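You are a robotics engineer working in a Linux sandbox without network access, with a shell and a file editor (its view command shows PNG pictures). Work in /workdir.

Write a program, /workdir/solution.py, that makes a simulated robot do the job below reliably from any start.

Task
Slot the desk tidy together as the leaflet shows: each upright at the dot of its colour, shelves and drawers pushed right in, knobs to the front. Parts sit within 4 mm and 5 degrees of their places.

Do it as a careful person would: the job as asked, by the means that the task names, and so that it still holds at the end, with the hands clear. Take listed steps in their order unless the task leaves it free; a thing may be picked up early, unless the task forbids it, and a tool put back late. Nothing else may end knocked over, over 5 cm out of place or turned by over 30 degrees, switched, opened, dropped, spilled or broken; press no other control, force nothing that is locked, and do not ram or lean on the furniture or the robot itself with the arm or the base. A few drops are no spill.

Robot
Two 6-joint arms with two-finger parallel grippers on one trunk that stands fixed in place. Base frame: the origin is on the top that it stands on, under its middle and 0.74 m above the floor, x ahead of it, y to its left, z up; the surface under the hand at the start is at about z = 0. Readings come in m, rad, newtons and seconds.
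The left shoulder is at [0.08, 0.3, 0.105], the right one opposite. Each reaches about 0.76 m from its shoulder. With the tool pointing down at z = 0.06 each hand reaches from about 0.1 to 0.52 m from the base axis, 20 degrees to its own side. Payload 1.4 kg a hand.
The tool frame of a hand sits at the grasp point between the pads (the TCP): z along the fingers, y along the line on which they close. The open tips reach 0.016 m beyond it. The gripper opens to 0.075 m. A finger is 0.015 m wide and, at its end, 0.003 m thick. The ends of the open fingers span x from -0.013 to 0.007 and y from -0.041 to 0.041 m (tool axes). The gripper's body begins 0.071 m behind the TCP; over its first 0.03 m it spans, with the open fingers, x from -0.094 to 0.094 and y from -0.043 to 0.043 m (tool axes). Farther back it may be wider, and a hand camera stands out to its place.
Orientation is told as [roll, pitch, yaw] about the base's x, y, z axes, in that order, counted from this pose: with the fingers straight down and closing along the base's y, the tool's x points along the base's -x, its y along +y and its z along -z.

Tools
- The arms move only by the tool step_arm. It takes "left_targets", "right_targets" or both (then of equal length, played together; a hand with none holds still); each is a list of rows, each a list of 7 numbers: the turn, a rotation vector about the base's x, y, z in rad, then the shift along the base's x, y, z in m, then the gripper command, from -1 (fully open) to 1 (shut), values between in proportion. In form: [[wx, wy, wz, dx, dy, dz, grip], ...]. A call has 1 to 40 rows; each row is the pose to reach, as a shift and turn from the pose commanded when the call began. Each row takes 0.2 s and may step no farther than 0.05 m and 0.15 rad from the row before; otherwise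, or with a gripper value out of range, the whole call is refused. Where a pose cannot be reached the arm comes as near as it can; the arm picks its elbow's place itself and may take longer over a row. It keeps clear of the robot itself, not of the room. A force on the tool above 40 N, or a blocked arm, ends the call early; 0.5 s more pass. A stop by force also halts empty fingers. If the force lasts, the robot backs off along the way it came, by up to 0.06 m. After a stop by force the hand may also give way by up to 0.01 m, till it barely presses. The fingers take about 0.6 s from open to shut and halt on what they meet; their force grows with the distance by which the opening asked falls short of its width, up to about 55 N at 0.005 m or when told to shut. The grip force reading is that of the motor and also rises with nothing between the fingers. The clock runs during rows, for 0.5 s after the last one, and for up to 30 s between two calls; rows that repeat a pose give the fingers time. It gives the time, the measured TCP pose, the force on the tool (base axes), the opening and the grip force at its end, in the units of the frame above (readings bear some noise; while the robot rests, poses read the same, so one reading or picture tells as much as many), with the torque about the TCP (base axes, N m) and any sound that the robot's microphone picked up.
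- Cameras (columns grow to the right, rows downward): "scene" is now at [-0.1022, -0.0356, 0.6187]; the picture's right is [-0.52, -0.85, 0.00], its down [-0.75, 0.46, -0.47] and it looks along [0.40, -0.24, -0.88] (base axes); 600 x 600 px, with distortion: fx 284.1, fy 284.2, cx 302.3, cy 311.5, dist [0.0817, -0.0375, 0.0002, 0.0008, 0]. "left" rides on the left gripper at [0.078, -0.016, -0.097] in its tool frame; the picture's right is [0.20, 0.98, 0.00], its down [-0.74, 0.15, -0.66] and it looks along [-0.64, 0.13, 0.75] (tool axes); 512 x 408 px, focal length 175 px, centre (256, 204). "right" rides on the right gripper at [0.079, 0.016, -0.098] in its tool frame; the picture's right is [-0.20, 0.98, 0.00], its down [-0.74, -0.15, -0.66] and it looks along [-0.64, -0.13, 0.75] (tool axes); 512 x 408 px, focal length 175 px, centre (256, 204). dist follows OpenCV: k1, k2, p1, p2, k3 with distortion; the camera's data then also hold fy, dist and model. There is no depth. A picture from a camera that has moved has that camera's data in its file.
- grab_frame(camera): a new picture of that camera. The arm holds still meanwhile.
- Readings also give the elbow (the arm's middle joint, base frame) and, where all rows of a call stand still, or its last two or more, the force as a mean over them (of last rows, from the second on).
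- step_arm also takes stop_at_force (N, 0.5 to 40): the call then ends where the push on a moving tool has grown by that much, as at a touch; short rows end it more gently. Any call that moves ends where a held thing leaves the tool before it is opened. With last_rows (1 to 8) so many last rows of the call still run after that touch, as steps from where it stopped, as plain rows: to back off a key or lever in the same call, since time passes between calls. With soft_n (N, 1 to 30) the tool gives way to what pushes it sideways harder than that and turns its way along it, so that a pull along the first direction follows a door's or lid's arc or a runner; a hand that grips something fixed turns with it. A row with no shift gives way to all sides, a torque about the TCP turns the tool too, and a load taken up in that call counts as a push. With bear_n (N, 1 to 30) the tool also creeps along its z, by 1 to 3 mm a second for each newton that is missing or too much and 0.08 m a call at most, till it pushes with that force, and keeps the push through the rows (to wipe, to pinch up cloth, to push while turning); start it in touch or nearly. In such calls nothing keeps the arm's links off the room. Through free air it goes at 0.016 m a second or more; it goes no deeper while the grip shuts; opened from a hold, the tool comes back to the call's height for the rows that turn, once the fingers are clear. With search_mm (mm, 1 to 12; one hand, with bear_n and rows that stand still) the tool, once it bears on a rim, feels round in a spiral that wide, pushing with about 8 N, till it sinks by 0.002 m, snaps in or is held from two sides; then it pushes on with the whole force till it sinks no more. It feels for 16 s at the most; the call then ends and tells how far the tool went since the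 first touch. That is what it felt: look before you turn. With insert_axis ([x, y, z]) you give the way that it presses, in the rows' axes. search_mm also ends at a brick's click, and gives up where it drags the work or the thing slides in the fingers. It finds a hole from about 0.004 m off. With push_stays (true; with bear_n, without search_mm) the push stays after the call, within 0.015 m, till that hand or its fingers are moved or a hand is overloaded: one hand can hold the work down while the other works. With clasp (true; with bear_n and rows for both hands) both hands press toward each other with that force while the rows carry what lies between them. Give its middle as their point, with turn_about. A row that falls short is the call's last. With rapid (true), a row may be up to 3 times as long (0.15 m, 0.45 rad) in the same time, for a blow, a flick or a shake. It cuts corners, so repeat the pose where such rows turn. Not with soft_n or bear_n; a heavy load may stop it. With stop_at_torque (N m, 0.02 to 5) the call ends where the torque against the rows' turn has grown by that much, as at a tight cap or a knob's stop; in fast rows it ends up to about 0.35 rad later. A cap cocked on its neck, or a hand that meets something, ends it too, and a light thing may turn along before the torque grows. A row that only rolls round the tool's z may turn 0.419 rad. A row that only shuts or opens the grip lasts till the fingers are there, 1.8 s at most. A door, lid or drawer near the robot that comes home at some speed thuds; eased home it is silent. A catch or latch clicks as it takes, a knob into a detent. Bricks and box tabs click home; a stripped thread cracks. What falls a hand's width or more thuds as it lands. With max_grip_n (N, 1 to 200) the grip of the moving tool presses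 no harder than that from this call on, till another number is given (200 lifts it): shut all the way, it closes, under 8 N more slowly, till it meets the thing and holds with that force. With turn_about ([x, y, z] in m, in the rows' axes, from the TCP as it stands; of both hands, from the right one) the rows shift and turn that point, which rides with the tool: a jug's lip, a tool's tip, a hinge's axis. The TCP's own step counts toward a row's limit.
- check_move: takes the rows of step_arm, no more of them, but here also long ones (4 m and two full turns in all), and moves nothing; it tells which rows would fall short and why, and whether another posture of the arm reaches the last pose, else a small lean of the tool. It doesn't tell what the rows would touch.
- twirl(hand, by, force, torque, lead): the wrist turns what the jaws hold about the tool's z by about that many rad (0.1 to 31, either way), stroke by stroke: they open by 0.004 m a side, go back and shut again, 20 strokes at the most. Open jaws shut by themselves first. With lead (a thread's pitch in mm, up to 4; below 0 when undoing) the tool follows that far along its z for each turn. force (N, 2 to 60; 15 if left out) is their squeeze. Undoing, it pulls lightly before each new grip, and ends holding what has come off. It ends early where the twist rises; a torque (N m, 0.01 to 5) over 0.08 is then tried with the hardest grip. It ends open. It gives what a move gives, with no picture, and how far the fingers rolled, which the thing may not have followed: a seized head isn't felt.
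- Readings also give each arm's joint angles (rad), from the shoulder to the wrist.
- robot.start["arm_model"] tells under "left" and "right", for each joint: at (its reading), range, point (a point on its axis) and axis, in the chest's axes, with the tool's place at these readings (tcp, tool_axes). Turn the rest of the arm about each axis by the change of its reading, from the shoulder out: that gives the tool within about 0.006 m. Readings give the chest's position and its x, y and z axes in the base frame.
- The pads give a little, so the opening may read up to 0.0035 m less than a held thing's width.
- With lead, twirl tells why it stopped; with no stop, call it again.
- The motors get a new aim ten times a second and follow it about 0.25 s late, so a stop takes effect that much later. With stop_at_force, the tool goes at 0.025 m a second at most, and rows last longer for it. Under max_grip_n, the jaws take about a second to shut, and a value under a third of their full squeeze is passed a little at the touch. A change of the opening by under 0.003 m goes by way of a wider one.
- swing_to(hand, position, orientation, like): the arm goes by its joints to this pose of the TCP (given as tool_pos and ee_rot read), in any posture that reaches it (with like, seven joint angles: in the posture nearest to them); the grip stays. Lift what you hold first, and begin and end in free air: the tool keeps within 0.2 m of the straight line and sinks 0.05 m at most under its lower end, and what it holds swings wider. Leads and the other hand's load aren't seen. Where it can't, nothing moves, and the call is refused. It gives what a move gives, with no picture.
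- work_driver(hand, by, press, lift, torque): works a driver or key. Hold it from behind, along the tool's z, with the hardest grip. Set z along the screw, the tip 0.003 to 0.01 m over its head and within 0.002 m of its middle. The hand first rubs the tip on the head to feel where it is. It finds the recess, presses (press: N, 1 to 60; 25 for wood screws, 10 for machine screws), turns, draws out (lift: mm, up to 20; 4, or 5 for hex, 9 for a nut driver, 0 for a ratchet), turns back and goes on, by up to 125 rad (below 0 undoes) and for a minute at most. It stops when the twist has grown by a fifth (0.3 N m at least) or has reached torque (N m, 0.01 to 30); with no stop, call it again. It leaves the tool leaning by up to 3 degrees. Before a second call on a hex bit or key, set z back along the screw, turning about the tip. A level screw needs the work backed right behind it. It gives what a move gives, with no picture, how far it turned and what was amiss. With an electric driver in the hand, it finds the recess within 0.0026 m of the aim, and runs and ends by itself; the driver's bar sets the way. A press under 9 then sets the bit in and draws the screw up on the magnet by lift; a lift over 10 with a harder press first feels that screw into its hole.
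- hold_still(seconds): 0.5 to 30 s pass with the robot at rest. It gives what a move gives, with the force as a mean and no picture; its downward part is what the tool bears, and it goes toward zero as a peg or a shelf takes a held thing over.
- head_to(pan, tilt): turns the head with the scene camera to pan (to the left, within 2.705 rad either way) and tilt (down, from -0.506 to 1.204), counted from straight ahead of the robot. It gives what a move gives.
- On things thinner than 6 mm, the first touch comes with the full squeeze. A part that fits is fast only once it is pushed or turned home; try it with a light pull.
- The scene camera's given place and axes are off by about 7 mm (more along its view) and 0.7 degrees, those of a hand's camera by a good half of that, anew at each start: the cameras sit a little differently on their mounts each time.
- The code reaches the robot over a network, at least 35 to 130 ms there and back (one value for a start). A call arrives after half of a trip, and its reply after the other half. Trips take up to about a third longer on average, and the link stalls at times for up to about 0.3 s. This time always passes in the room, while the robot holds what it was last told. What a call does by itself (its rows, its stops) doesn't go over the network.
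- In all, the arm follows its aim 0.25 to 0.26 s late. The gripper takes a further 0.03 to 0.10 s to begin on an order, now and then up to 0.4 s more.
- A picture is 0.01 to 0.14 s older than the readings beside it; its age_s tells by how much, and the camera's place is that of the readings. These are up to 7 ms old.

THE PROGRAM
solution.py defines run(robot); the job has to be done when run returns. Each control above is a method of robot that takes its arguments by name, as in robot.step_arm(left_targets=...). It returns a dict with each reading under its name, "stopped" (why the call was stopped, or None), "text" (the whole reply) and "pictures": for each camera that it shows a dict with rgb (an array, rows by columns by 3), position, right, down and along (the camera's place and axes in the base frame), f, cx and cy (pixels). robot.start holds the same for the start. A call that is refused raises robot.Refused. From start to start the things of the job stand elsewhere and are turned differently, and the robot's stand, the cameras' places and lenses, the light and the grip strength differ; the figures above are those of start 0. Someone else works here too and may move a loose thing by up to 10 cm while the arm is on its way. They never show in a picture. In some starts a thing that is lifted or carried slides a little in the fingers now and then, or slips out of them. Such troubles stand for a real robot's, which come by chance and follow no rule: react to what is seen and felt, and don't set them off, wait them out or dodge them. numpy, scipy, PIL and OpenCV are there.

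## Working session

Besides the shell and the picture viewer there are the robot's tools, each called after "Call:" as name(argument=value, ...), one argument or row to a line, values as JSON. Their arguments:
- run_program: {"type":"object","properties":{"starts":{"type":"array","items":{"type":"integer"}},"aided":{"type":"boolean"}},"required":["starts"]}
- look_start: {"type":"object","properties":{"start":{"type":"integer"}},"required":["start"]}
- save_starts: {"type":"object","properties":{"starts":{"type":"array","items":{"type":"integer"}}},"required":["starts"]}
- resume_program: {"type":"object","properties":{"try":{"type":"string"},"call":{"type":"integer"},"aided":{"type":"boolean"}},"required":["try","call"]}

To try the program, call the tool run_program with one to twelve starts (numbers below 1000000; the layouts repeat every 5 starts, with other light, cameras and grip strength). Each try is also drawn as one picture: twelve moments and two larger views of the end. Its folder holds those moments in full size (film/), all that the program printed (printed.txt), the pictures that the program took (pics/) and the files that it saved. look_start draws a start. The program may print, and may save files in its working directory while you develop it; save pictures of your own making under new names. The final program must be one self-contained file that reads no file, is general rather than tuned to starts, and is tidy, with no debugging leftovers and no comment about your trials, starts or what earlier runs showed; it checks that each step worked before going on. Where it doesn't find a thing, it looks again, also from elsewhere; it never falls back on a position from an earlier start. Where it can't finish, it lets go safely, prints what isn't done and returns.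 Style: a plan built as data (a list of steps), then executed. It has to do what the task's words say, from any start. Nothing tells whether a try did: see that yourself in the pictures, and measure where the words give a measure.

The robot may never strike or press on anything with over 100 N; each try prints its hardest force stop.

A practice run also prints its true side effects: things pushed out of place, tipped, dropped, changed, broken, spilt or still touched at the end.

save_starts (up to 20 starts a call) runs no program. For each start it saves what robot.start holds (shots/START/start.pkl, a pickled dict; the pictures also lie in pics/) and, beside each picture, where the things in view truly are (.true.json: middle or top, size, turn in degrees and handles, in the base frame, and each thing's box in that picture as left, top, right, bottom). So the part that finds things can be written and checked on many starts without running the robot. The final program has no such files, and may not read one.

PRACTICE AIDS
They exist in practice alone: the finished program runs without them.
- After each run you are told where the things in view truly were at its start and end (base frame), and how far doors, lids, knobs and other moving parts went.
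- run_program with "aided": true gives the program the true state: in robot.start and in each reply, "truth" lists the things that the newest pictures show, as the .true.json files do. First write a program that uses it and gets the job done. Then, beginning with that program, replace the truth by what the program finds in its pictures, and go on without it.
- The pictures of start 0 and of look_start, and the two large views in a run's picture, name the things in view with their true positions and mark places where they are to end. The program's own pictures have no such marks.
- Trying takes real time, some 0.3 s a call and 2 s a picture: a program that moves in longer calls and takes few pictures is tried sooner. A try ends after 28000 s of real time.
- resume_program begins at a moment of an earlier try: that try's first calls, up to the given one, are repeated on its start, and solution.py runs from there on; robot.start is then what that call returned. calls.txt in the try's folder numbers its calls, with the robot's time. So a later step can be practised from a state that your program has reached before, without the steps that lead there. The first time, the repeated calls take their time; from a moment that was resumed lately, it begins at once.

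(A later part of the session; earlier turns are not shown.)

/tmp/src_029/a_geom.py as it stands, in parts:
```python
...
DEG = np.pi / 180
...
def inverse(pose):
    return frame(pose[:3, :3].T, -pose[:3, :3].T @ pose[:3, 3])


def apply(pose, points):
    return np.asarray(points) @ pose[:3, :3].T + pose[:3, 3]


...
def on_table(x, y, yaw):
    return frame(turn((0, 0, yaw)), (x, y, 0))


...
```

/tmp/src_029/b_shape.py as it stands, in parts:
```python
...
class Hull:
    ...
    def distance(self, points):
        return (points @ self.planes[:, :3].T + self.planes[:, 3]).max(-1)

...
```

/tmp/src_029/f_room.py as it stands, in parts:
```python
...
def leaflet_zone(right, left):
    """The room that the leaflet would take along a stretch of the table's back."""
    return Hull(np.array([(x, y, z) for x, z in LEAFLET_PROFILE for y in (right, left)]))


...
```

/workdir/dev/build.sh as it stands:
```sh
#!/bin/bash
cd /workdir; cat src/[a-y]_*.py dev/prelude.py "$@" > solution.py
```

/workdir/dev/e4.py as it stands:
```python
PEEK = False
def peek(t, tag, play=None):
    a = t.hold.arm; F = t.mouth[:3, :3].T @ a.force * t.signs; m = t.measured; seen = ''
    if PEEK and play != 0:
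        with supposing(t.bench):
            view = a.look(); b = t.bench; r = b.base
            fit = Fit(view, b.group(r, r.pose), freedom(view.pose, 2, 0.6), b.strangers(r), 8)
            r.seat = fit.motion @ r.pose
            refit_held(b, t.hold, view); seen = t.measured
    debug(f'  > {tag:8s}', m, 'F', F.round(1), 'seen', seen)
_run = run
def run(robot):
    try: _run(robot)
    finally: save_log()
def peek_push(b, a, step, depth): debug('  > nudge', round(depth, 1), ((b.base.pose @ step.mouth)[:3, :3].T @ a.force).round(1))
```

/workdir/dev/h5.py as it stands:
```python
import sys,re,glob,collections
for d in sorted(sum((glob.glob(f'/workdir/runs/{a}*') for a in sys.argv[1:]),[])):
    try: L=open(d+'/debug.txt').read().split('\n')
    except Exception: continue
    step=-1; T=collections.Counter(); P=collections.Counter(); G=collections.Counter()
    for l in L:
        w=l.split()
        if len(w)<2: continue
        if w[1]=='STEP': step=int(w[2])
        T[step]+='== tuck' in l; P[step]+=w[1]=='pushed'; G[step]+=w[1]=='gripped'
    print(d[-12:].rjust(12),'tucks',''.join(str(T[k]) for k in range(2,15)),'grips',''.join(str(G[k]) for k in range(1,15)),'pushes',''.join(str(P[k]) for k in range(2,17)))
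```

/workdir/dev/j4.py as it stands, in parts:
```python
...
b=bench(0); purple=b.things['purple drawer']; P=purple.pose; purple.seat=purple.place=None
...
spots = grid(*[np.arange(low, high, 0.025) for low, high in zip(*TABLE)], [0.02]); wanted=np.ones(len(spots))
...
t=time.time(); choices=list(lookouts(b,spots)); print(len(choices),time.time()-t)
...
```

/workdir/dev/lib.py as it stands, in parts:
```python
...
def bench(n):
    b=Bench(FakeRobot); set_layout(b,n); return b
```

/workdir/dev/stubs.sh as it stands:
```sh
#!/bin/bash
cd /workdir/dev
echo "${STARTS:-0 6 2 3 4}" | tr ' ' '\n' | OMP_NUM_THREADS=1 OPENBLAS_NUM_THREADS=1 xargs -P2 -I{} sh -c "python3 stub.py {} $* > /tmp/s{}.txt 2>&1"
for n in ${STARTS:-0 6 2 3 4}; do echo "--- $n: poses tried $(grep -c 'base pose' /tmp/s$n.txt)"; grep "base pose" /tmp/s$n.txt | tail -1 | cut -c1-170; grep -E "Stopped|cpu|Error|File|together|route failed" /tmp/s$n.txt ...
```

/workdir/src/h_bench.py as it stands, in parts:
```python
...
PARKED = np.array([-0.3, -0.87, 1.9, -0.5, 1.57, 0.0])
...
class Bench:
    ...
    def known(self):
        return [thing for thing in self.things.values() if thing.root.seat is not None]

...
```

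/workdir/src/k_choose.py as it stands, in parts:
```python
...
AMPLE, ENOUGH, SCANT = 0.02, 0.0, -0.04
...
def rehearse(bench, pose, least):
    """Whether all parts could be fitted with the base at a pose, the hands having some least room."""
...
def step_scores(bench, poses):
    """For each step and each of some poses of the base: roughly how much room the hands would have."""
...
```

```bash
cd /workdir/dev; cat >> j4.py <<'EOF'
nx=len(np.unique(spots[:,0])); W=wanted.reshape(nx,-1)
under=np.any([t.shape.hull.distance(apply(inverse(t.pose),spots))<.012 for t in b.known()],0).reshape(nx,-1)
for r,u,x in list(zip(W,under,np.unique(spots[:,0])))[::-1]: print(f'{x:.2f}',''.join('o' if k else '#' if w>.5 else '.' for w,k in zip(r[::-1],u[::-1])))
EOF
python3 j4.py | tail -22; cd ..; dev/build.sh dev/e4.py; dev/stubs.sh; for n in 0 6 2 3 4; do echo "NEW $n: $(grep -E ' hold |gripped' /tmp/s$n.txt | grep -B1 gripped | grep ' hold ' | awk '{print substr($(NF-2),1,1) $(NF-1)}' | tr '\n' ' ')"; done
```

```text
left [ 204.56 -140.47  246.07] [ 0.22 -0.67 -0.71] 5.9 329.5 0.0
0.55 #..................................#######.................................
0.53 ...................................#######.................................
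0.50 ...................................########....................#...........
0.48 ..................................ooooooooooo..............................
0.45 ..................................ooooooooooo..............................
0.43 ..................................ooooooooooo..............................
0.40 ..................................ooooooooooo............#####.............
0.38 ..................................ooooooooooo.........#ooooooo.............
0.35 ...................................#######ooo.........#ooooooo.............
0.33 .............................................oooooo...#ooooooo#............
0.30 .............................................ooooooooooooooooo#............
0.28 .............................................ooooooooooooooooo......#......
0.25 .......................................ooo...oooooooooo......o#....oo##....
0.23 .....................................o.oooo..ooooooooo......#ooo#.#ooo#....
0.20 ...................................oooooooo.#ooooooooo......oooo.#oooo.....
0.18 .................................oooooooooo......######....#ooo#.#ooo......
0.15 ................................ooooooooo..................#ooo..#oo#......
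0.13 ................................ooooooo.....................oo.............
0.10 .................................oooo......................................
0.08 ...................#..............o........................................
0.05 ..................##.....##................................................
--- 0: poses tried 1
  32.4 base pose [ 310.   -371.22   -0.     -0.     -0.   -172.5 ] 0.011 [0.22 0.23 0.23 0.25 0.16 0.22 0.23 0.25 0.17 0.16 0.25 0.09 0.07]
The desk tidy is together.
cpu 34.51656913757324 sim 1098.8000000000009 looks 149 calls 409
--- 6: poses tried 1
  41.0 base pose [355.   104.84  -0.     0.     0.   -75.  ] 0.018 [0.16 0.1  0.2  0.23 0.23 0.14 0.14 0.16 0.16 0.16 0.13 0.24 0.25]
The desk tidy is together.
cpu 33.842403173446655 sim 1180.6000000000022 looks 154 calls 434
--- 2: poses tried 1
  42.0 base pose [370.    72.84  -0.     0.     0.   -90.  ] 0.03 [0.12 0.14 0.1  0.21 0.2  0.09 0.13 0.21 0.21 0.21 0.08 0.1  0.22]
The desk tidy is together.
cpu 32.042221784591675 sim 1111.0000000000025 looks 159 calls 426
--- 3: poses tried 2
  41.8 base pose [265.   156.89  -0.     0.     0.   -15.  ] 0.029 [0.18 0.12 0.13 0.23 0.23 0.19 0.2  0.08 0.08 0.08 0.13 0.16 0.25]
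The desk tidy is together.
cpu 33.283337116241455 sim 1176.6000000000024 looks 164 calls 446
--- 4: poses tried 1
  43.4 base pose [310.    89.13   0.     0.     0.     0.  ] 0.031 [0.22 0.23 0.11 0.21 0.1  0.23 0.25 0.08 0.08 0.08 0.16 0.22 0.25]
The desk tidy is together.
cpu 33.95922112464905 sim 1181.2000000000025 looks 159 calls 437
NEW 0: r0 r7 r2 r0 r0 r0 r7 r5 r0 r1 r1 r3 r3 r0 r0 r0 
NEW 6: r0 l2 r4 r4 r3 r2 l4 l2 l1 l1 l1 l3 l3 l0 l0 r0 r0 
NEW 2: r2 l0 l4 r3 l3 r2 l6 l12 l0 l0 l0 l0 l0 l0 l0 r0 r0 r2 
NEW 3: r0 l2 r5 r2 r3 r3 l4 l2 r1 r1 r1 r1 r0 r0 r0 r0 r0 r0 r0 
NEW 4: r0 l2 r2 r0 r3 r3 l6 l0 r1 r1 r1 r1 r1 r1 r0 r0 r0 r0 
```

```bash
cd /workdir; grep -E "base pose|rehearsal" /tmp/s3.txt | cut -c1-200; cd dev; cat > j5.py <<'EOF'
STUB=1
exec(open('/workdir/dev/lib.py').read())
debug=lambda *a: None
for lay,p in ((3,(.385,.082,-90)),(3,(.385,.0957,-90)),(2,(.355,.093,-75)),(4,(.37,-.03,-90)),(1,(.295,.15,0))):
    b=bench(lay); b.zones=[leaflet_zone(-1,1)]
    for a in b.arms: a.joints=PARKED.copy()
    P=on_table(p[0],p[1],p[2]*DEG); out=[]
    debug=lambda *a: out.append(a[:2]) if 'rehearsal' in a[0] else None
    print(lay,p,step_scores(b,P[None])[:,0].round(2),[rehearse(b,P,l) for l in (AMPLE,ENOUGH)],out)
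EOF
python3 j5.py
```

```text
  41.8 base pose [385.    81.89  -0.     0.     0.   -90.  ] 0.012 [0.1  0.1  0.1  0.23 0.23 0.1  0.12 0.25 0.25 0.25 0.16 0.14 0.25]
  41.8 rehearsal fails push in the mint drawer [385.    81.89  -0.     0.     0.   -90.  ]
  41.8 base pose [265.   156.89  -0.     0.     0.   -15.  ] 0.029 [0.18 0.12 0.13 0.23 0.23 0.19 0.2  0.08 0.08 0.08 0.13 0.16 0.25]
3 (0.385, 0.082, -90) [0.1  0.1  0.1  0.22 0.23 0.1  0.12 0.25 0.25 0.25 0.16 0.14 0.25] [False, True] [('rehearsal fails', 'push in the mint drawer')]
3 (0.385, 0.0957, -90) [0.1  0.06 0.1  0.22 0.23 0.1  0.12 0.25 0.25 0.25 0.16 0.15 0.25] [True, True] []
2 (0.355, 0.093, -75) [0.14 0.14 0.12 0.21 0.2  0.13 0.17 0.21 0.21 0.21 0.09 0.12 0.22] [True, True] []
4 (0.37, -0.03, -90) [0.13 0.22 0.1  0.24 0.21 0.06 0.21 0.25 0.25 0.22 0.13 0.22 0.25] [True, True] []
1 (0.295, 0.15, 0) [0.24 0.22 0.22 0.22 0.22 0.21 0.15 0.08 0.08 0.08 0.16 0.25 0.24] [True, True] []
```

Call:
run_program(
  starts=[155,160,150,135,175,180,77,78,79,121,126,131],
)

```text
start 155: the program ran to its end; ended at 2059 s after 965 calls; force stops 0; side effects: none; picture: runs/031_start155/film.png
truly, at the start (base frame, m): desk tidy base middle [0.257, -0.309, 0.01], turned -95.0 degrees; red-dot upright middle [0.324, -0.507, 0.077], turned -90.0 degrees; yellow-dot upright middle [0.324, -0.583, 0.077], turned -90.0 degrees; green-dot upright middle [0.324, -0.468, 0.077], turned -90.0 degrees; blue-dot upright middle [0.324, -0.545, 0.077], turned -90.0 degrees; back board middle [0.456, -0.064, 0.065], turned -93.0 degrees; panda rail middle [0.42, -0.063, 0.039], turned -93.0 degrees; lemon panel middle [0.384, -0.061, 0.042], turned -93.0 degrees; small shelf board middle [0.134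, 0.071, 0.017], turned -65.0 degrees; small shelf board middle [0.171, -0.009, 0.017], turned -65.0 degrees; small shelf board middle [0.209, -0.088, 0.017], turned -65.0 degrees; pink mini drawer middle [0.18, -0.607, 0.018], turned -117.0 degrees; green mini drawer middle [0.194, -0.76, 0.018], turned -120.0 degrees; purple mini drawer middle [0.452, -0.693, 0.018], turned -85.0 degrees; short board holder middle [0.327, -0.526, 0.01], turned -90.0 degrees; long board holder middle [0.42, -0.063, 0.01], turned -93.0 degrees
truly, at the end (base frame, m): desk tidy base middle [0.321, -0.371, 0.01], turned -172.0 degrees; red-dot upright middle [0.416, -0.354, 0.077], turned -172.0 degrees; yellow-dot upright middle [0.357, -0.363, 0.077], turned -172.0 degrees; green-dot upright middle [0.285, -0.373, 0.077], turned -172.0 degrees; blue-dot upright middle [0.225, -0.381, 0.077], turned -172.0 degrees; back board middle [0.328, -0.416, 0.065], turned -172.0 degrees; panda rail middle [0.325, -0.395, 0.154], turned -172.0 degrees; lemon panel middle [0.316, -0.331, 0.057], turned -172.0 degrees; small shelf board middle [0.255, -0.377, 0.106], turned -172.0 degrees; small shelf board middle [0.255, -0.377, 0.061], turned -172.0 degrees; small shelf board middle [0.387, -0.359, 0.061], turned -172.0 degrees; pink mini drawer middle [0.386, -0.351, 0.038], turned -172.0 degrees; green mini drawer middle [0.255, -0.372, 0.038], turned -172.0 degrees; purple mini drawer middle [0.254, -0.372, 0.082], turned -173.0 degrees
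Trying again to set the base down within reach: the right arm was stopped on its way.
The desk tidy is together.

start 160: the program ran to its end; ended at 1800 s after 840 calls; force stops 0; side effects: none; picture: runs/031_start160/film.png
truly, at the start (base frame, m): desk tidy base middle [0.257, -0.309, 0.01], turned -95.0 degrees; red-dot upright middle [0.324, -0.508, 0.077], turned -90.0 degrees; yellow-dot upright middle [0.324, -0.584, 0.077], turned -90.0 degrees; green-dot upright middle [0.324, -0.47, 0.077], turned -90.0 degrees; blue-dot upright middle [0.324, -0.546, 0.077], turned -90.0 degrees; back board middle [0.456, -0.064, 0.065], turned -93.0 degrees; panda rail middle [0.42, -0.063, 0.039], turned -93.0 degrees; lemon panel middle [0.384, -0.061, 0.042], turned -93.0 degrees; small shelf board middle [0.134, 0.071, 0.017], turned -65.0 degrees; small shelf board middle [0.171, -0.009, 0.017], turned -65.0 degrees; small shelf board middle [0.209, -0.088, 0.017], turned -65.0 degrees; pink mini drawer middle [0.18, -0.607, 0.018], turned -117.0 degrees; green mini drawer middle [0.194, -0.76, 0.018], turned -120.0 degrees; purple mini drawer middle [0.452, -0.693, 0.018], turned -85.0 degrees; short board holder middle [0.327, -0.527, 0.01], turned -90.0 degrees; long board holder middle [0.42, -0.063, 0.01], turned -93.0 degrees
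truly, at the end (base frame, m): desk tidy base middle [0.321, -0.371, 0.01], turned -173.0 degrees; red-dot upright middle [0.416, -0.356, 0.077], turned -173.0 degrees; yellow-dot upright middle [0.357, -0.364, 0.077], turned -173.0 degrees; green-dot upright middle [0.284, -0.372, 0.077], turned -173.0 degrees; blue-dot upright middle [0.224, -0.38, 0.077], turned -173.0 degrees; back board middle [0.326, -0.416, 0.065], turned -173.0 degrees; panda rail middle [0.323, -0.396, 0.154], turned -173.0 degrees; lemon panel middle [0.316, -0.331, 0.057], turned -173.0 degrees; small shelf board middle [0.255, -0.376, 0.106], turned -173.0 degrees; small shelf board middle [0.255, -0.376, 0.061], turned -173.0 degrees; small shelf board middle [0.387, -0.361, 0.061], turned -173.0 degrees; pink mini drawer middle [0.386, -0.356, 0.038], turned -173.0 degrees; green mini drawer middle [0.254, -0.371, 0.038], turned -173.0 degrees; purple mini drawer middle [0.253, -0.371, 0.082], turned -174.0 degrees
The desk tidy is together.

start 150: the program ran to its end; ended at 2018 s after 979 calls; force stops 0; side effects: none; picture: runs/031_start150/film.png
truly, at the start (base frame, m): desk tidy base middle [0.257, -0.309, 0.01], turned -95.0 degrees; red-dot upright middle [0.324, -0.507, 0.077], turned -90.0 degrees; yellow-dot upright middle [0.324, -0.583, 0.077], turned -90.0 degrees; green-dot upright middle [0.324, -0.469, 0.077], turned -90.0 degrees; blue-dot upright middle [0.324, -0.545, 0.077], turned -90.0 degrees; back board middle [0.456, -0.064, 0.065], turned -93.0 degrees; panda rail middle [0.42, -0.063, 0.039], turned -93.0 degrees; lemon panel middle [0.384, -0.061, 0.042], turned -93.0 degrees; small shelf board middle [0.134, 0.071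, 0.017], turned -65.0 degrees; small shelf board middle [0.171, -0.009, 0.017], turned -65.0 degrees; small shelf board middle [0.209, -0.088, 0.017], turned -65.0 degrees; pink mini drawer middle [0.18, -0.607, 0.018], turned -117.0 degrees; green mini drawer middle [0.194, -0.76, 0.018], turned -120.0 degrees; purple mini drawer middle [0.452, -0.693, 0.018], turned -85.0 degrees; short board holder middle [0.327, -0.526, 0.01], turned -90.0 degrees; long board holder middle [0.42, -0.063, 0.01], turned -93.0 degrees
truly, at the end (base frame, m): desk tidy base middle [0.324, -0.368, 0.01], turned -172.0 degrees; red-dot upright middle [0.419, -0.352, 0.077], turned -172.0 degrees; yellow-dot upright middle [0.359, -0.36, 0.077], turned -172.0 degrees; green-dot upright middle [0.287, -0.369, 0.077], turned -172.0 degrees; blue-dot upright middle [0.228, -0.378, 0.077], turned -172.0 degrees; back board middle [0.33, -0.413, 0.065], turned -172.0 degrees; panda rail middle [0.327, -0.393, 0.154], turned -172.0 degrees; lemon panel middle [0.318, -0.328, 0.057], turned -173.0 degrees; small shelf board middle [0.257, -0.374, 0.106], turned -172.0 degrees; small shelf board middle [0.258, -0.374, 0.061], turned -172.0 degrees; small shelf board middle [0.39, -0.356, 0.061], turned -172.0 degrees; pink mini drawer middle [0.388, -0.351, 0.038], turned -173.0 degrees; green mini drawer middle [0.256, -0.365, 0.038], turned -171.0 degrees; purple mini drawer middle [0.257, -0.367, 0.082], turned -174.0 degrees
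Trying again to push in the upper right shelf: the right arm was stopped on its way.
The desk tidy is together.

start 135: the program ran to its end; ended at 1693 s after 783 calls; force stops 0; side effects: none; picture: runs/031_start135/film.png
truly, at the start (base frame, m): desk tidy base middle [0.257, -0.309, 0.01], turned -95.0 degrees; red-dot upright middle [0.324, -0.508, 0.077], turned -90.0 degrees; yellow-dot upright middle [0.324, -0.584, 0.077], turned -90.0 degrees; green-dot upright middle [0.324, -0.47, 0.077], turned -90.0 degrees; blue-dot upright middle [0.324, -0.546, 0.077], turned -90.0 degrees; back board middle [0.456, -0.064, 0.065], turned -93.0 degrees; panda rail middle [0.42, -0.063, 0.039], turned -93.0 degrees; lemon panel middle [0.384, -0.061, 0.042], turned -93.0 degrees; small shelf board middle [0.134, 0.071, 0.017], turned -65.0 degrees; small shelf board middle [0.171, -0.009, 0.017], turned -65.0 degrees; small shelf board middle [0.209, -0.088, 0.017], turned -65.0 degrees; pink mini drawer middle [0.18, -0.607, 0.018], turned -117.0 degrees; green mini drawer middle [0.194, -0.76, 0.018], turned -120.0 degrees; purple mini drawer middle [0.452, -0.693, 0.018], turned -85.0 degrees; short board holder middle [0.327, -0.527, 0.01], turned -90.0 degrees; long board holder middle [0.42, -0.063, 0.01], turned -93.0 degrees
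truly, at the end (base frame, m): desk tidy base middle [0.322, -0.372, 0.01], turned -173.0 degrees; red-dot upright middle [0.417, -0.358, 0.077], turned -173.0 degrees; yellow-dot upright middle [0.358, -0.365, 0.077], turned -173.0 degrees; green-dot upright middle [0.285, -0.373, 0.077], turned -174.0 degrees; blue-dot upright middle [0.226, -0.38, 0.077], turned -173.0 degrees; back board middle [0.327, -0.417, 0.065], turned -173.0 degrees; panda rail middle [0.325, -0.397, 0.154], turned -173.0 degrees; lemon panel middle [0.317, -0.332, 0.057], turned -173.0 degrees; small shelf board middle [0.256, -0.377, 0.106], turned -173.0 degrees; small shelf board middle [0.256, -0.377, 0.061], turned -173.0 degrees; small shelf board middle [0.387, -0.362, 0.061], turned -173.0 degrees; pink mini drawer middle [0.387, -0.356, 0.038], turned -173.0 degrees; green mini drawer middle [0.254, -0.372, 0.038], turned -172.0 degrees; purple mini drawer middle [0.255, -0.371, 0.082], turned -174.0 degrees
The desk tidy is together.

start 175: the simulator could not run this start; take another

start 180: the program ran to its end; ended at 1684 s after 813 calls; force stops 0; side effects: none; picture: runs/031_start180/film.png
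truly, at the start (base frame, m): desk tidy base middle [0.257, -0.309, 0.01], turned -95.0 degrees; red-dot upright middle [0.324, -0.507, 0.077], turned -90.0 degrees; yellow-dot upright middle [0.324, -0.583, 0.077], turned -90.0 degrees; green-dot upright middle [0.324, -0.468, 0.077], turned -90.0 degrees; blue-dot upright middle [0.324, -0.545, 0.077], turned -90.0 degrees; back board middle [0.456, -0.064, 0.065], turned -93.0 degrees; panda rail middle [0.42, -0.063, 0.039], turned -93.0 degrees; lemon panel middle [0.384, -0.061, 0.042], turned -93.0 degrees; small shelf board middle [0.134, 0.071, 0.017], turned -65.0 degrees; small shelf board middle [0.171, -0.009, 0.017], turned -65.0 degrees; small shelf board middle [0.209, -0.088, 0.017], turned -65.0 degrees; pink mini drawer middle [0.18, -0.607, 0.018], turned -117.0 degrees; green mini drawer middle [0.194, -0.76, 0.018], turned -120.0 degrees; purple mini drawer middle [0.452, -0.693, 0.018], turned -85.0 degrees; short board holder middle [0.327, -0.526, 0.01], turned -90.0 degrees; long board holder middle [0.42, -0.063, 0.01], turned -93.0 degrees
truly, at the end (base frame, m): desk tidy base middle [0.323, -0.372, 0.01], turned -173.0 degrees; red-dot upright middle [0.418, -0.357, 0.077], turned -173.0 degrees; yellow-dot upright middle [0.359, -0.365, 0.077], turned -173.0 degrees; green-dot upright middle [0.286, -0.374, 0.077], turned -173.0 degrees; blue-dot upright middle [0.227, -0.382, 0.077], turned -172.0 degrees; back board middle [0.329, -0.418, 0.065], turned -173.0 degrees; panda rail middle [0.326, -0.397, 0.154], turned -173.0 degrees; lemon panel middle [0.317, -0.333, 0.057], turned -173.0 degrees; small shelf board middle [0.256, -0.379, 0.106], turned -173.0 degrees; small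 shelf board middle [0.257, -0.379, 0.061], turned -173.0 degrees; small shelf board middle [0.389, -0.362, 0.061], turned -172.0 degrees; pink mini drawer middle [0.387, -0.354, 0.038], turned -173.0 degrees; green mini drawer middle [0.256, -0.374, 0.038], turned -172.0 degrees; purple mini drawer middle [0.256, -0.373, 0.082], turned -174.0 degrees
The desk tidy is together.

start 77: the program ran to its end; ended at 1736 s after 818 calls; force stops 0; side effects: none; picture: runs/031_start77/film.png
truly, at the start (base frame, m): desk tidy base middle [0.248, 0.089, 0.01], turned -84.0 degrees; red-dot upright middle [0.199, -0.124, 0.077], turned -88.0 degrees; yellow-dot upright middle [0.202, -0.2, 0.077], turned -88.0 degrees; green-dot upright middle [0.197, -0.086, 0.077], turned -88.0 degrees; blue-dot upright middle [0.2, -0.162, 0.077], turned -88.0 degrees; back board middle [0.452, 0.361, 0.065], turned -94.0 degrees; panda rail middle [0.416, 0.364, 0.039], turned -94.0 degrees; lemon panel middle [0.38, 0.366, 0.042], turned -94.0 degrees; small shelf board middle [0.232, 0.453, 0.017], turned -85.0 degrees; small shelf board middle [0.24, 0.366, 0.017], turned -85.0 degrees; small shelf board middle [0.248, 0.278, 0.017], turned -85.0 degrees; pink mini drawer middle [0.224, -0.276, 0.018], turned -92.0 degrees; green mini drawer middle [0.199, -0.367, 0.018], turned -89.0 degrees; purple mini drawer middle [0.362, -0.252, 0.018], turned -83.0 degrees; long board holder middle [0.416, 0.364, 0.01], turned -94.0 degrees; shelf rest middle [0.24, 0.366, 0.007], turned -85.0 degrees
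truly, at the end (base frame, m): desk tidy base middle [0.369, 0.077, 0.01], turned -89.0 degrees; red-dot upright middle [0.365, 0.173, 0.077], turned -89.0 degrees; yellow-dot upright middle [0.366, 0.113, 0.077], turned -89.0 degrees; green-dot upright middle [0.367, 0.04, 0.077], turned -89.0 degrees; blue-dot upright middle [0.368, -0.02, 0.077], turned -89.0 degrees; back board middle [0.415, 0.078, 0.065], turned -89.0 degrees; panda rail middle [0.395, 0.077, 0.154], turned -89.0 degrees; lemon panel middle [0.33, 0.076, 0.057], turned -89.0 degrees; small shelf board middle [0.366, 0.144, 0.061], turned -89.0 degrees; small shelf board middle [0.368, 0.01, 0.106], turned -89.0 degrees; small shelf board middle [0.368, 0.01, 0.061], turned -89.0 degrees; pink mini drawer middle [0.361, 0.144, 0.038], turned -89.0 degrees; green mini drawer middle [0.363, 0.01, 0.038], turned -89.0 degrees; purple mini drawer middle [0.361, 0.009, 0.082], turned -89.0 degrees
The desk tidy is together.

start 78: the program ran to its end; ended at 1825 s after 868 calls; force stops 0; side effects: none; picture: runs/031_start78/film.png
truly, at the start (base frame, m): desk tidy base middle [0.247, 0.114, 0.01], turned -91.0 degrees; red-dot upright middle [0.227, -0.102, 0.077], turned -73.0 degrees; yellow-dot upright middle [0.249, -0.175, 0.077], turned -73.0 degrees; green-dot upright middle [0.216, -0.065, 0.077], turned -73.0 degrees; blue-dot upright middle [0.238, -0.138, 0.077], turned -73.0 degrees; back board middle [0.457, 0.387, 0.065], turned -90.0 degrees; panda rail middle [0.421, 0.387, 0.039], turned -90.0 degrees; lemon panel middle [0.385, 0.387, 0.042], turned -90.0 degrees; small shelf board middle [0.203, 0.491, 0.017], turned -77.0 degrees; small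 shelf board middle [0.223, 0.405, 0.017], turned -77.0 degrees; small shelf board middle [0.244, 0.32, 0.017], turned -77.0 degrees; pink mini drawer middle [0.22, -0.269, 0.018], turned -87.0 degrees; green mini drawer middle [0.197, -0.368, 0.018], turned -118.0 degrees; purple mini drawer middle [0.405, -0.18, 0.018], turned -102.0 degrees; long board holder middle [0.421, 0.387, 0.01], turned -90.0 degrees; shelf rest middle [0.223, 0.405, 0.007], turned -77.0 degrees
truly, at the end (base frame, m): desk tidy base middle [0.252, 0.156, 0.01], turned 3.0 degrees; red-dot upright middle [0.156, 0.148, 0.077], turned 3.0 degrees; yellow-dot upright middle [0.216, 0.151, 0.077], turned 3.0 degrees; green-dot upright middle [0.289, 0.154, 0.077], turned 3.0 degrees; blue-dot upright middle [0.349, 0.157, 0.077], turned 3.0 degrees; back board middle [0.25, 0.201, 0.065], turned 3.0 degrees; panda rail middle [0.251, 0.18, 0.154], turned 3.0 degrees; lemon panel middle [0.254, 0.116, 0.057], turned 3.0 degrees; small shelf board middle [0.186, 0.149, 0.061], turned 3.0 degrees; small shelf board middle [0.318, 0.156, 0.106], turned 3.0 degrees; pink mini drawer middle [0.185, 0.145, 0.038], turned 3.0 degrees; green mini drawer middle [0.319, 0.151, 0.038], turned 4.0 degrees; purple mini drawer middle [0.319, 0.149, 0.082], turned 4.0 degrees
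The desk tidy is together.

start 79: the program ran to its end; ended at 1787 s after 851 calls; force stops 0; side effects: none; picture: runs/031_start79/film.png
truly, at the start (base frame, m): desk tidy base middle [0.259, 0.105, 0.01], turned -112.0 degrees; red-dot upright middle [0.136, -0.113, 0.077], turned -68.0 degrees; yellow-dot upright middle [0.164, -0.184, 0.077], turned -68.0 degrees; green-dot upright middle [0.122, -0.078, 0.077], turned -68.0 degrees; blue-dot upright middle [0.15, -0.148, 0.077], turned -68.0 degrees; back board middle [0.42, 0.413, 0.065], turned -75.0 degrees; panda rail middle [0.386, 0.404, 0.039], turned -75.0 degrees; lemon panel middle [0.351, 0.395, 0.042], turned -75.0 degrees; small shelf board middle [0.209, 0.471, 0.017], turned -101.0 degrees; small shelf board middle [0.192, 0.385, 0.017], turned -101.0 degrees; small shelf board middle [0.175, 0.298, 0.017], turned -101.0 degrees; pink mini drawer middle [0.237, -0.275, 0.018], turned -94.0 degrees; green mini drawer middle [0.254, -0.379, 0.018], turned -55.0 degrees; purple mini drawer middle [0.48, -0.176, 0.018], turned -73.0 degrees; long board holder middle [0.386, 0.404, 0.01], turned -75.0 degrees; desk tidy leaflet middle [0.61, 0.181, 0.133], turned -86.0 degrees
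truly, at the end (base frame, m): desk tidy base middle [0.329, 0.077, 0.01], turned -75.0 degrees; red-dot upright middle [0.301, 0.17, 0.077], turned -75.0 degrees; yellow-dot upright middle [0.317, 0.112, 0.077], turned -75.0 degrees; green-dot upright middle [0.336, 0.041, 0.077], turned -75.0 degrees; blue-dot upright middle [0.352, -0.017, 0.077], turned -75.0 degrees; back board middle [0.373, 0.089, 0.065], turned -75.0 degrees; panda rail middle [0.353, 0.084, 0.154], turned -75.0 degrees; lemon panel middle [0.291, 0.067, 0.057], turned -75.0 degrees; small shelf board middle [0.309, 0.141, 0.061], turned -75.0 degrees; small shelf board middle [0.344, 0.012, 0.061], turned -75.0 degrees; small shelf board middle [0.344, 0.012, 0.106], turned -75.0 degrees; pink mini drawer middle [0.302, 0.139, 0.038], turned -75.0 degrees; green mini drawer middle [0.337, 0.01, 0.038], turned -76.0 degrees; purple mini drawer middle [0.337, 0.009, 0.082], turned -75.0 degrees
The desk tidy is together.

start 121: the simulator could not run this start; take another

start 126: the program ran to its end; ended at 1811 s after 878 calls; force stops 0; side effects: none; picture: runs/031_start126/film.png
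truly, at the start (base frame, m): desk tidy base middle [0.297, 0.102, 0.01], turned -74.0 degrees; red-dot upright middle [0.307, -0.114, 0.077], turned -65.0 degrees; yellow-dot upright middle [0.34, -0.183, 0.077], turned -65.0 degrees; green-dot upright middle [0.292, -0.08, 0.077], turned -65.0 degrees; blue-dot upright middle [0.323, -0.149, 0.077], turned -65.0 degrees; back board middle [0.423, 0.403, 0.065], turned -89.0 degrees; panda rail middle [0.387, 0.402, 0.039], turned -89.0 degrees; lemon panel middle [0.351, 0.402, 0.042], turned -89.0 degrees; small shelf board middle [0.163, 0.462, 0.017], turned -69.0 degrees; small shelf board middle [0.194, 0.38, 0.017], turned -69.0 degrees; small shelf board middle [0.225, 0.297, 0.017], turned -69.0 degrees; pink mini drawer middle [0.205, -0.274, 0.018], turned -92.0 degrees; green mini drawer middle [0.276, -0.393, 0.018], turned -54.0 degrees; purple mini drawer middle [0.416, -0.303, 0.018], turned -103.0 degrees; long board holder middle [0.387, 0.402, 0.01], turned -89.0 degrees; short board holder middle [0.318, -0.13, 0.01], turned -65.0 degrees
truly, at the end (base frame, m): desk tidy base middle [0.298, 0.15, 0.01], turned -1.0 degrees; red-dot upright middle [0.201, 0.148, 0.077], turned -1.0 degrees; yellow-dot upright middle [0.261, 0.148, 0.077], turned -1.0 degrees; green-dot upright middle [0.334, 0.147, 0.077], turned -1.0 degrees; blue-dot upright middle [0.394, 0.146, 0.077], turned -1.0 degrees; back board middle [0.298, 0.196, 0.065], turned -1.0 degrees; panda rail middle [0.298, 0.175, 0.154], turned -1.0 degrees; lemon panel middle [0.298, 0.11, 0.057], turned -1.0 degrees; small shelf board middle [0.231, 0.148, 0.061], turned -1.0 degrees; small shelf board middle [0.365, 0.146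, 0.106], turned -1.0 degrees; pink mini drawer middle [0.232, 0.143, 0.038], turned -1.0 degrees; green mini drawer middle [0.365, 0.141, 0.038], turned 0.0 degrees; purple mini drawer middle [0.364, 0.14, 0.082], turned 0.0 degrees
Trying again to stand the blue upright at its dot: the blue upright does not go in.
Trying again to push in the left shelf: the right arm was stopped on its way.
The desk tidy is together.

start 131: the simulator could not run this start; take another
```

```bash
cd /workdir; cat dev/chk.py; python3 dev/h5.py 031 2>&1 | tail -14; for s in 155 160 150 135 180; do echo == $s; awk '/STEP 1 /{exit} 1' runs/031_start$s/debug.txt | grep -E "lookout|locate purple|KNOB|find .* purple" | grep -v "0.0 \[0" | cut -c1-140; done; grep -h "NOTE" runs/031_*/debug.txt | cut -c1-130
```

```text
"""paste the 'truly, at the end' lines on stdin: offsets of parts from their homes (mm, deg)"""
import sys,re,numpy as np
H={'red-dot upright':[(-96.5,-3,77)],'yellow-dot upright':[(-36.5,-3,77)],'green-dot upright':[(36.5,-3,77)],'blue-dot upright':[(96.5,-3,77)],'back board':[(0,45.3,65)],'panda rail':[(0,25,153.5)],'lemon panel':[(0,-39.3,57)],
'small shelf board':[(-66.5,-3,60.5),(66.5,-3,60.5),(66.5,-3,105)],'pink mini drawer':[(-66.5,-9,37.5)],'green mini drawer':[(66.5,-9,37.5)],'purple mini drawer':[(66.5,-9,81.5)]}
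for line in sys.stdin:
    T=[(m[1].strip(),np.array([float(x) for x in m[2].split(',')])*1000,float(m[3])) for m in re.finditer(r'[:;] ([a-z -]+) middle \[(.*?)\], turned (-?[\d.]+)',line)]
    if not T: continue
    b=[t for t in T if t[0]=='desk tidy base'][0]; U={t[0]:t[1] for t in T}; d=U['blue-dot upright']-U['red-dot upright']; a=np.arctan2(d[1],d[0]); R=np.array([[np.cos(a),np.sin(a),0],[-np.sin(a),np.cos(a),0],[0,0,1]])
    out=[]
    for n,p,w in T:
        if n in H:
            q=R@(p-b[1]*(1,1,0)); e=min((q-h for h in H[n]),key=np.linalg.norm); out.append((round(np.linalg.norm(e),1),n,e.round(1).tolist(),w-b[2]))
    print(len(out),sorted(out)[::-1][:3])
031_start126 tucks 1111211111121 grips 11111211322211 pushes 000000011111101
031_start135 tucks 1111211111111 grips 11111111122111 pushes 000000011112101
031_start150 tucks 1111231111111 grips 11111111124121 pushes 000000011112111
031_start155 tucks 1111211111112 grips 21111111122112 pushes 011100011112102
031_start160 tucks 1111111111112 grips 11111111122112 pushes 000000011122111
031_start180 tucks 1111111111111 grips 11111111122112 pushes 000000011111121
/031_start77 tucks 1211111111111 grips 11111111122221 pushes 000000011112101
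/031_start78 tucks 1111141112111 grips 11111111222221 pushes 000000011111101
/031_start79 tucks 1111111411111 grips 11111111122211 pushes 000000011111101
== 155
  80.3 lookout left [220.05 562.15 220.62] 183.8 605.0
  96.9 lookout left [203.42 703.36 246.07] 53.1 448.8
 100.7 lookout right [204.56 140.47 246.07] 48.0 403.7
 117.9 lookout left [ 222.4  -112.28  229.64] 37.2 362.9
 135.2 lookout left [295.26 724.98 259.64] 17.6 331.2
 149.9 lookout left [209.4  545.12 255.26] 14.4 316.2
 155.3 lookout right [ 219.66 -562.39  220.62] 8.4 304.0
 169.8 locate purple drawer 0.65 [ 449.18 -709.65   -6.13   -4.42    1.22  -89.55]
 169.8 find right purple drawer 0.6 108 [ 5.13 -0.67  4.54  0.   -1.    0.45]
 175.6 find right purple drawer 0.79 230 [-6.03 -2.15  2.78  1.43 -0.26  2.43]
== 160
  39.3 locate purple drawer 0.55 [ 473.92 -671.88   -4.     -0.07    0.09 -165.45]
  39.3 find head purple drawer 0.55 33 [ 0.34 -5.58 -1.34 -0.07 -0.03 -0.16]
== 150
  79.7 lookout left [220.05 562.15 220.62] 160.5 606.0
  96.6 lookout left [203.42 703.36 246.07] 49.0 469.6
 100.5 lookout right [204.56 140.47 246.07] 43.8 427.9
 116.9 lookout left [ 222.4  -112.28  229.64] 31.3 390.7
 134.3 lookout right [ 177.32 -724.93  246.07] 23.8 364.1
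 151.9 locate purple drawer 0.8 [ 459.85 -703.21   -2.35    0.13    1.26  -87.71]
 151.9 find right purple drawer 0.82 154 [ 0.96  0.09  2.33  0.18 -0.25  0.03]
 156.9 find right purple drawer 0.88 244 [-1.88 -3.    3.13  1.17 -1.01 -1.61]
== 135
  40.5 locate purple drawer 0.54 [ 470.89 -684.27   -3.      0.07    0.07 -168.86]
  40.5 find head purple drawer 0.54 33 [ 1.28 -3.26 -0.89 -0.05 -0.02 -0.65]
== 180
  79.4 locate purple drawer 0.67 [ 453.81 -703.94   -2.33   -0.15   -0.03  -97.48]
  79.4 find head purple drawer 0.61 34 [-0.69 -2.97 -0.82 -0.03  0.03  0.04]
 901.8 NOTE stopped in row 3 (right hand): the held thing left the tool; the commanded pose is now the measured one ["right joints
1255.1 NOTE stopped in row 23 (right hand): the held thing left the tool; the commanded pose is now the measured one ["right joint
 212.2 NOTE stopped in row 3 (right hand): the held thing left the tool; the commanded pose is now the measured one ["right joints
1589.8 NOTE None ['right hand out of reach, approached as far as the arm can: row 1 (row 1: joint 6 at its end (1 is at the should
```

```bash
cd /workdir; awk '/STEP 6/{f=1} /STEP 7/{exit} f' runs/031_start126/debug.txt | grep -vE "learn|candidate|travel|refit|offsets|find |settle" | cut -c1-130 | awk '/held/{h=$0; next} /hover/{print h} 1' | head -120
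```

```text
 509.7 STEP 6 stand the blue upright at its dot 
 509.7 locate mint drawer 0.0 [0. 0. 0. 0. 0. 0.]
 509.7 zones [array([-1.05, -0.25]), array([-0.25,  0.31]), array([0.75, 1.03])]
 509.7 hold stand the blue upright at its dot blue upright right 4 14
 519.6 locate short holder 0.24 [ 425.55 -153.68   -0.4     0.36   -1.1  -155.31]
 526.2 gripped blue upright [ 0.5   0.91 -0.06 -0.32  0.04 -0.29] 0.0086
 535.8 == tuck blue upright 0 [1 1 1]
 541.1 tuck blocked the right arm does not get to the slot
 543.6 TROUBLE the blue upright does not go in
 559.7 locate short holder 0.15 [ 328.35 -143.38   -0.85    0.03   -0.17 -134.91]
 566.6 locate short holder 0.62 [ 316.38 -130.06    1.14   -0.38    0.65  -65.51]
 566.6 locate mint drawer 0.0 [0. 0. 0. 0. 0. 0.]
 566.6 zones [array([-1.05, -0.25]), array([-0.25,  0.31]), array([0.75, 1.03])]
 566.6 hold stand the blue upright at its dot blue upright right 5 14
 575.5 locate short holder 0.19 [ 415.31 -139.33    1.48    0.33    1.04 -131.83]
 578.0 locate short holder 0.25 [ 368.59 -139.37    1.62    0.1     0.81 -155.13]
 584.8 gripped blue upright [-1.65 -0.47 -0.29  0.47  0.05  0.1 ] 0.0086
 594.8 == tuck blue upright 0 [1 1 1]
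 602.1   held blue upright 0.73 200 [ 2.86 -0.09  1.7  -0.19  1.36  0.02]
 604.5   > hover    [-3.48 -0.69 -6.31  7.17  6.96  0.13] F [-0.  -0.1  2.2] seen 
 607.9   > touch    [-3.22 -4.74 -3.89  7.22  6.87  0.2 ] F [ 0.9  0.3 -0.9] seen 
 611.5   > slide    [ 0.74 -1.42  7.02  6.28  7.47 -0.15] F [-4.3  2.1  0.7] seen 
 613.5   > untilt   [-0.86 -4.07  8.08  6.82  2.42  0.17] F [ 2.  -1.2 -1.3] seen 
 614.9   > lift     [-0.92 -3.03  4.21  6.79  2.04  0.16] F [ 1.7 -1.6  2.5] seen 
 617.2   > sweep    [ 0.41  1.7   5.51  6.82  1.5  -0.17] F [-3.4  0.6  1. ] seen 
 619.6   > work in  [-0.68  4.29  7.76  3.05  0.62 -0.19] F [-2.9  0.1  0.6] seen 
 622.0   > work in  [-0.81  5.24  8.96  1.77  0.3  -0.23] F [-2.5  0.2  1.2] seen 
 624.4   > work in  [-0.94  5.5   9.62  1.19  0.3  -0.18] F [-2.7 -0.5 -0.2] seen 
 626.8   > work in  [-0.88  6.13 11.05  0.82  0.21 -0.24] F [-3.3  0.2  0.1] seen 
 629.2   > work in  [-1.27  5.67 11.88  0.24  0.21 -0.07] F [-3.3  0.1  1.4] seen 
 631.6   > work in  [-1.46  5.84 13.36  0.11  0.13 -0.1 ] F [-3.   1.3  0.3] seen 
 631.6   > check    [-0.34  0.49 11.74  0.63  0.18  0.31] F [-3.   1.3  0.3] seen 
 641.0 seen blue upright believed -2.6 [(0.8, -0.3), (0.78, -0.6), (0.75, -1.3), (0.0, -14.0)]
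```

```bash
cd /workdir; awk '$1>=526 && $1<=544' runs/031_start126/debug.txt | grep -E "settle|travel|NOTE|tuck" | cut -c1-170; echo; F='learn|candidate|travel|refit|offsets|find |settle|locate|zones'; awk '/STEP 7/{f=1} /STEP 8/{exit} f' runs/031_start78/debug.txt | grep -vE "$F" | cut -c1-120 | awk '/held/{h=$0; next} /hover/{print h} 1' | head -50; echo;  awk '/STEP 9/{f=1} /STEP 10/{exit} f' runs/031_start79/debug.txt | grep -vE "$F" | cut -c1-120 | awk '/held/{h=$0; next} /hover/{print h} 1' | head -44
```

```text
 529.0   settle [ 0.04 -3.03 -1.32 -6.73 -0.9  -1.81] [-1. -1. -1.  1.  1.  1.] 2.67
 529.0 travel right 0.025 2 0.67 [ 0.67  0.44  1.44  0.41  0.79 -0.41]
 535.8 == tuck blue upright 0 [1 1 1]
 537.8   settle [ -7.68   5.25 -12.89  -1.6   10.15  -3.89] [ 1.  1. -1. -1.  1.  1.] 8.76
 538.8   settle [-1.86 -1.3   7.52 -4.5  -1.42 -0.57] [-1.  1. -1. -1.  1. -1.] 1.81
 540.1   settle [ -3.6   -2.49  -3.13 -11.68  -1.03   0.46] [-1.  1.  1. -1.  1. -1.] 6.18
 541.1   settle [ -1.29   0.37  31.28 -13.79  -3.67   3.58] [-1. -1. -1. -1.  1. -1.] 11.45
 541.1 tuck blocked the right arm does not get to the slot
 543.6 travel right 0.025 2 0.73 [ 0.68 -0.68  2.44  0.4   1.77  0.26]

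 530.0 STEP 7 slot the panda rail over the uprights 
 530.0 hold slot the panda rail over the uprights panda rail left 0 14
 548.9 gripped panda rail [ 0.11  0.34  1.44  0.48  0.19 -0.12] 0.0051
 559.7 == tuck panda rail 0 [1 1 1]
 564.8   held panda rail 0.65 151 [ 0.98 -0.1  -0.38  0.16 -0.05  0.28]
 567.2   > hover    [ -2.63   0.4  -19.57   0.09   7.95   0.16] F [-0.   0.3 -1. ] seen 
 571.6   > shake    [ -4.37  -0.07 -11.99   0.01   8.06  -0.33] F [ 0.7 -2.1  2.6] seen 
 574.8   > shake    [-4.76  0.98 -8.54 -0.36  8.38 -0.16] F [-0.3 -2.1  1.8] seen 
 576.5   > gate     [-4.45 -0.29 -1.44 -0.12  8.28 -0.23] F [-0.8  1.6 -1.9] seen 
 577.9   > touch    [-4.55 -0.63  0.06 -0.18  8.28 -0.23] F [-1.6  1.6 -2.9] seen 
 581.5   > slide    [ 0.09 -1.57  1.26 -0.05  8.34  0.4 ] F [-2.4  0.6 -4.2] seen 
 583.5   > untilt   [-1.31 -2.52  1.55  0.24  2.65  0.43] F [ 2.3 -0.2 -2.5] seen 
 585.9   > sink     [-1.18 -3.77  1.24  0.19  2.37  0.27] F [-0.3  1.2 -6.7] seen 
 588.3   > sink     [-0.28 -3.7   1.54  0.25  2.37  0.39] F [-1.1  0.8 -6.8] seen 
 591.9 == tuck panda rail 1 [-1 -1  1]
 603.1   held panda rail 0.73 151 [ 1.06 -0.03 -0.36  0.05 -0.27  0.27]
 609.3   > hover    [  0.33  -6.34 -19.1    1.21   7.08   0.21] F [ 1.9 -1.3 -1.7] seen 
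 613.7   > shake    [ -1.62  -4.12 -12.3    0.57   7.65  -0.26] F [ 1.7 -1.7 -0.9] seen 
 616.9   > shake    [ -3.2   -0.44 -11.27  -0.1    7.79  -0.39] F [ 2.1 -1.4 -4.5] seen 
 618.5   > gate     [-3.26  0.92 -6.98 -0.11  7.62 -0.32] F [ 2.  -1.8 -6.3] seen 
 621.9 == tuck panda rail 2 [ 1 -1  1]
 625.5   held panda rail 0.61 150 [ 0.66 -0.11  0.13  0.1   1.74  0.21]
 627.0   > hover    [ -2.86   1.87 -19.55  -0.07   8.03   0.02] F [-0.2 -0.4 -2.3] seen 
 631.4   > shake    [ -3.35   2.27 -12.86   0.3    8.02  -0.24] F [ 0.1 -0.8 -1.6] seen 
 634.7   > shake    [ -3.07   2.07 -11.04   0.9    8.37  -0.37] F [-1.1 -1.5 -4.4] seen 
 636.3   > gate     [-3.51  1.39 -9.82  1.66  8.83 -0.29] F [ 0.4 -0.3 -9.3] seen 
 639.7 == tuck panda rail 3 [-1  1  1]
 648.3   held panda rail 0.68 150 [ 0.79 -0.05  0.1   0.05  1.5   0.2 ]
 654.4   > hover    [ -1.84   0.65 -20.38  -0.23   7.83   0.38] F [ 1.8  1.4 -0.7] seen 
 658.9   > shake    [  0.26   3.37 -11.61  -0.37   7.6   -0.03] F [-0.7 -1.8  3.1] seen 
 662.1   > shake    [-0.42  2.73 -7.72 -0.37  7.71  0.06] F [ 0.1 -1.5  2.8] seen 
 663.7   > gate     [ 0.24  2.67 -2.24 -0.38  7.71  0.12] F [ 1.6  1.  -1. ] seen 
 665.1   > touch    [-0.31  2.75 -1.71 -0.65  7.48  0.04] F [ 2.7  1.5 -2.7] seen 
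 668.8   > slide    [2.4  1.21 5.81 0.28 8.02 0.43] F [-2.9 -0.2 -0.1] seen 
 670.9   > untilt   [ 0.62  0.81 10.95 -0.24  2.54  0.18] F [ 0.6  0.7 -2.6] seen 
 673.3   > work in  [ 0.3   6.29 11.55 -1.25  0.4  -0.03] F [ 0.2 -2.1 -2.6] seen 
 673.3   > check    [ 0.14  1.32 11.39 -1.48  0.59  0.11] F [ 0.2 -2.1 -2.6] seen 
 695.9 seen panda rail believed -0.1 [(0.9, -0.2), (0.9, -0.1), (0.05, -8.1), (0.03, -16.7)]

 677.0 STEP 9 push in the left shelf 
 677.0 hold push in the left shelf shelf 1 left 1 42
 696.6 gripped shelf 1 [ 0.37  0.51 -1.02  0.01 -0.06  0.29] 0.0557
 713.4 == tuck shelf 1 0 [1 1 1]
 716.9   held shelf 1 0.8 96 [ 1.41 -0.11  0.14 -0.02  0.24 -0.2 ]
 721.1   > hover    [-3.06  1.61 -5.67 -0.12  6.93 -0.31] F [-0.8 -1.5  0.2] seen 
 722.9   > touch    [-2.08 -2.8  -0.08  0.34  6.68  0.41] F [-0.3  1.1 -1.4] seen 
 726.5   > slide    [ 1.51 -3.37  0.75  0.99  6.77  0.34] F [-3.1  1.3 -3.7] seen 
 728.5   > untilt   [ 1.99 -3.    0.69  0.57  1.18  0.54] F [ 0.3  1.7 -2.8] seen 
 730.9   > sink     [ 2.97 -2.35  0.94  0.77  0.8   0.06] F [-1.1 -3.5 -2.1] seen 
 733.4   > sink     [ 3.83 -1.8   0.96  0.75  0.74  0.01] F [-0.4 -1.3 -1.6] seen 
 736.0 == tuck shelf 1 1 [-1  1  1]
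 741.9   held shelf 1 0.81 98 [ 1.93  0.12 -0.29 -0.   -0.19 -0.02]
 745.2   > hover    [-2.98 -0.38 -6.01 -0.12  7.   -0.2 ] F [-0.1 -1.9  1.1] seen 
 747.0   > touch    [-5.    0.59  0.96  0.23  7.3   0.32] F [-0.6  2.  -2.3] seen 
 750.6   > slide    [-1.47  0.72  2.35  0.21  7.19  0.44] F [-2.8 -0.3 -3. ] seen 
 752.6   > untilt   [-3.    1.16  1.5  -0.2   3.07 -0.33] F [ 1.1 -2.  -1.2] seen 
 755.0   > sink     [-3.52  1.47  2.4   0.16  2.1  -0.01] F [-2.4  1.7 -2. ] seen 
 757.4   > sink     [-3.8   1.87  2.72  0.08  2.21 -0.18] F [-1.3  2.1 -1.6] seen 
 759.8   > work in  [-6.52  3.02  2.82  0.12  1.15 -0.42] F [-1.6  2.7 -3. ] seen 
 759.8   > check    [-6.97  0.83  0.29  0.06  1.24 -0.49] F [-1.6  2.7 -3. ] seen 
 762.6 == tuck shelf 1 2 [1 1 1]
 768.4   held shelf 1 0.8 96 [ 1.33 -0.03  0.19 -0.05 -0.07 -0.23]
 771.7   > hover    [-2.75 -0.74 -6.12 -0.27  6.97 -0.16] F [1.1 2.  0.7] seen 
 773.5   > touch    [-3.04 -2.84  1.44  0.66  7.07 -0.06] F [ 1.1  0.1 -0.9] seen 
 777.0   > slide    [-0.19 -3.28  2.37  1.4   6.93 -0.18] F [-2.7 -0.5 -1.9] seen 
 779.0   > untilt   [ 0.82 -2.76  2.17  1.08  0.93  0.22] F [ 1.4  1.7 -2.1] seen 
 781.4   > sink     [-0.75 -2.35  2.98  1.28  1.02 -0.5 ] F [ 0.1 -2.4 -1.7] seen 
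 783.8   > sink     [ 0.6  -1.72  2.74  1.29  1.03 -0.06] F [-0.5 -1.9 -1.4] seen 
 786.2   > work in  [ 0.48 -2.21  2.46  0.94 -0.54 -0.12] F [-1.  -1.8 -2.6] seen 
 788.6   > work in  [ 0.42 -3.    2.9   1.05 -0.37 -0.13] F [-1.7 -1.9 -2.9] seen 
 791.0   > work in  [ 0.18 -3.97  4.37  1.03 -0.26 -0.24] F [-1.7 -1.4 -3.3] seen 
 793.4   > work in  [ 0.19 -4.52  4.24  1.22 -0.5  -0.35] F [-0.4 -1.6 -1.9] seen 
 795.8   > work in  [-0.58 -4.44  4.62  1.05 -0.49 -0.13] F [-1.5 -3.6 -2. ] seen 
 798.1   > work in  [-1.03 -5.83  4.57  0.83 -0.08 -0.14] F [-1.5 -2.5 -2.4] seen 
 798.1   > check    [-1.46 -7.75  1.05  0.76 -0.12 -0.24] F [-1.5 -2.5 -2.4] seen 
 801.0 == tuck shelf 1 3 [-1  1  1]
 805.7   held shelf 1 0.79 95 [ 1.49 -0.06  0.06  0.   -0.24 -0.06]
 809.9   > hover    [-2.16  2.74 -7.56 -0.12  7.29  0.54] F [-1.7  3.3 -0.5] seen 
 811.7   > touch    [-3.55 -0.56  0.82  0.32  7.15  0.06] F [-0.9  2.4 -2.5] seen 
 815.3   > slide    [1.17 1.09 5.54 0.25 6.49 0.25] F [-2.1  0.2 -0.6] seen 
 817.2   > untilt   [ 2.25 -0.38 12.08  0.02  1.08 -0.12] F [ 0.1 -2.7  0.6] seen 
 819.6   > work in  [ 1.68 -0.15 16.76 -0.27 -0.12  0.04] F [-1.4  0.4 -1.9] seen 
 822.0   > work in  [ 0.48 -0.2  22.76 -0.23 -0.45 -0.28] F [-1.4  2.7 -0.6] seen 
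```

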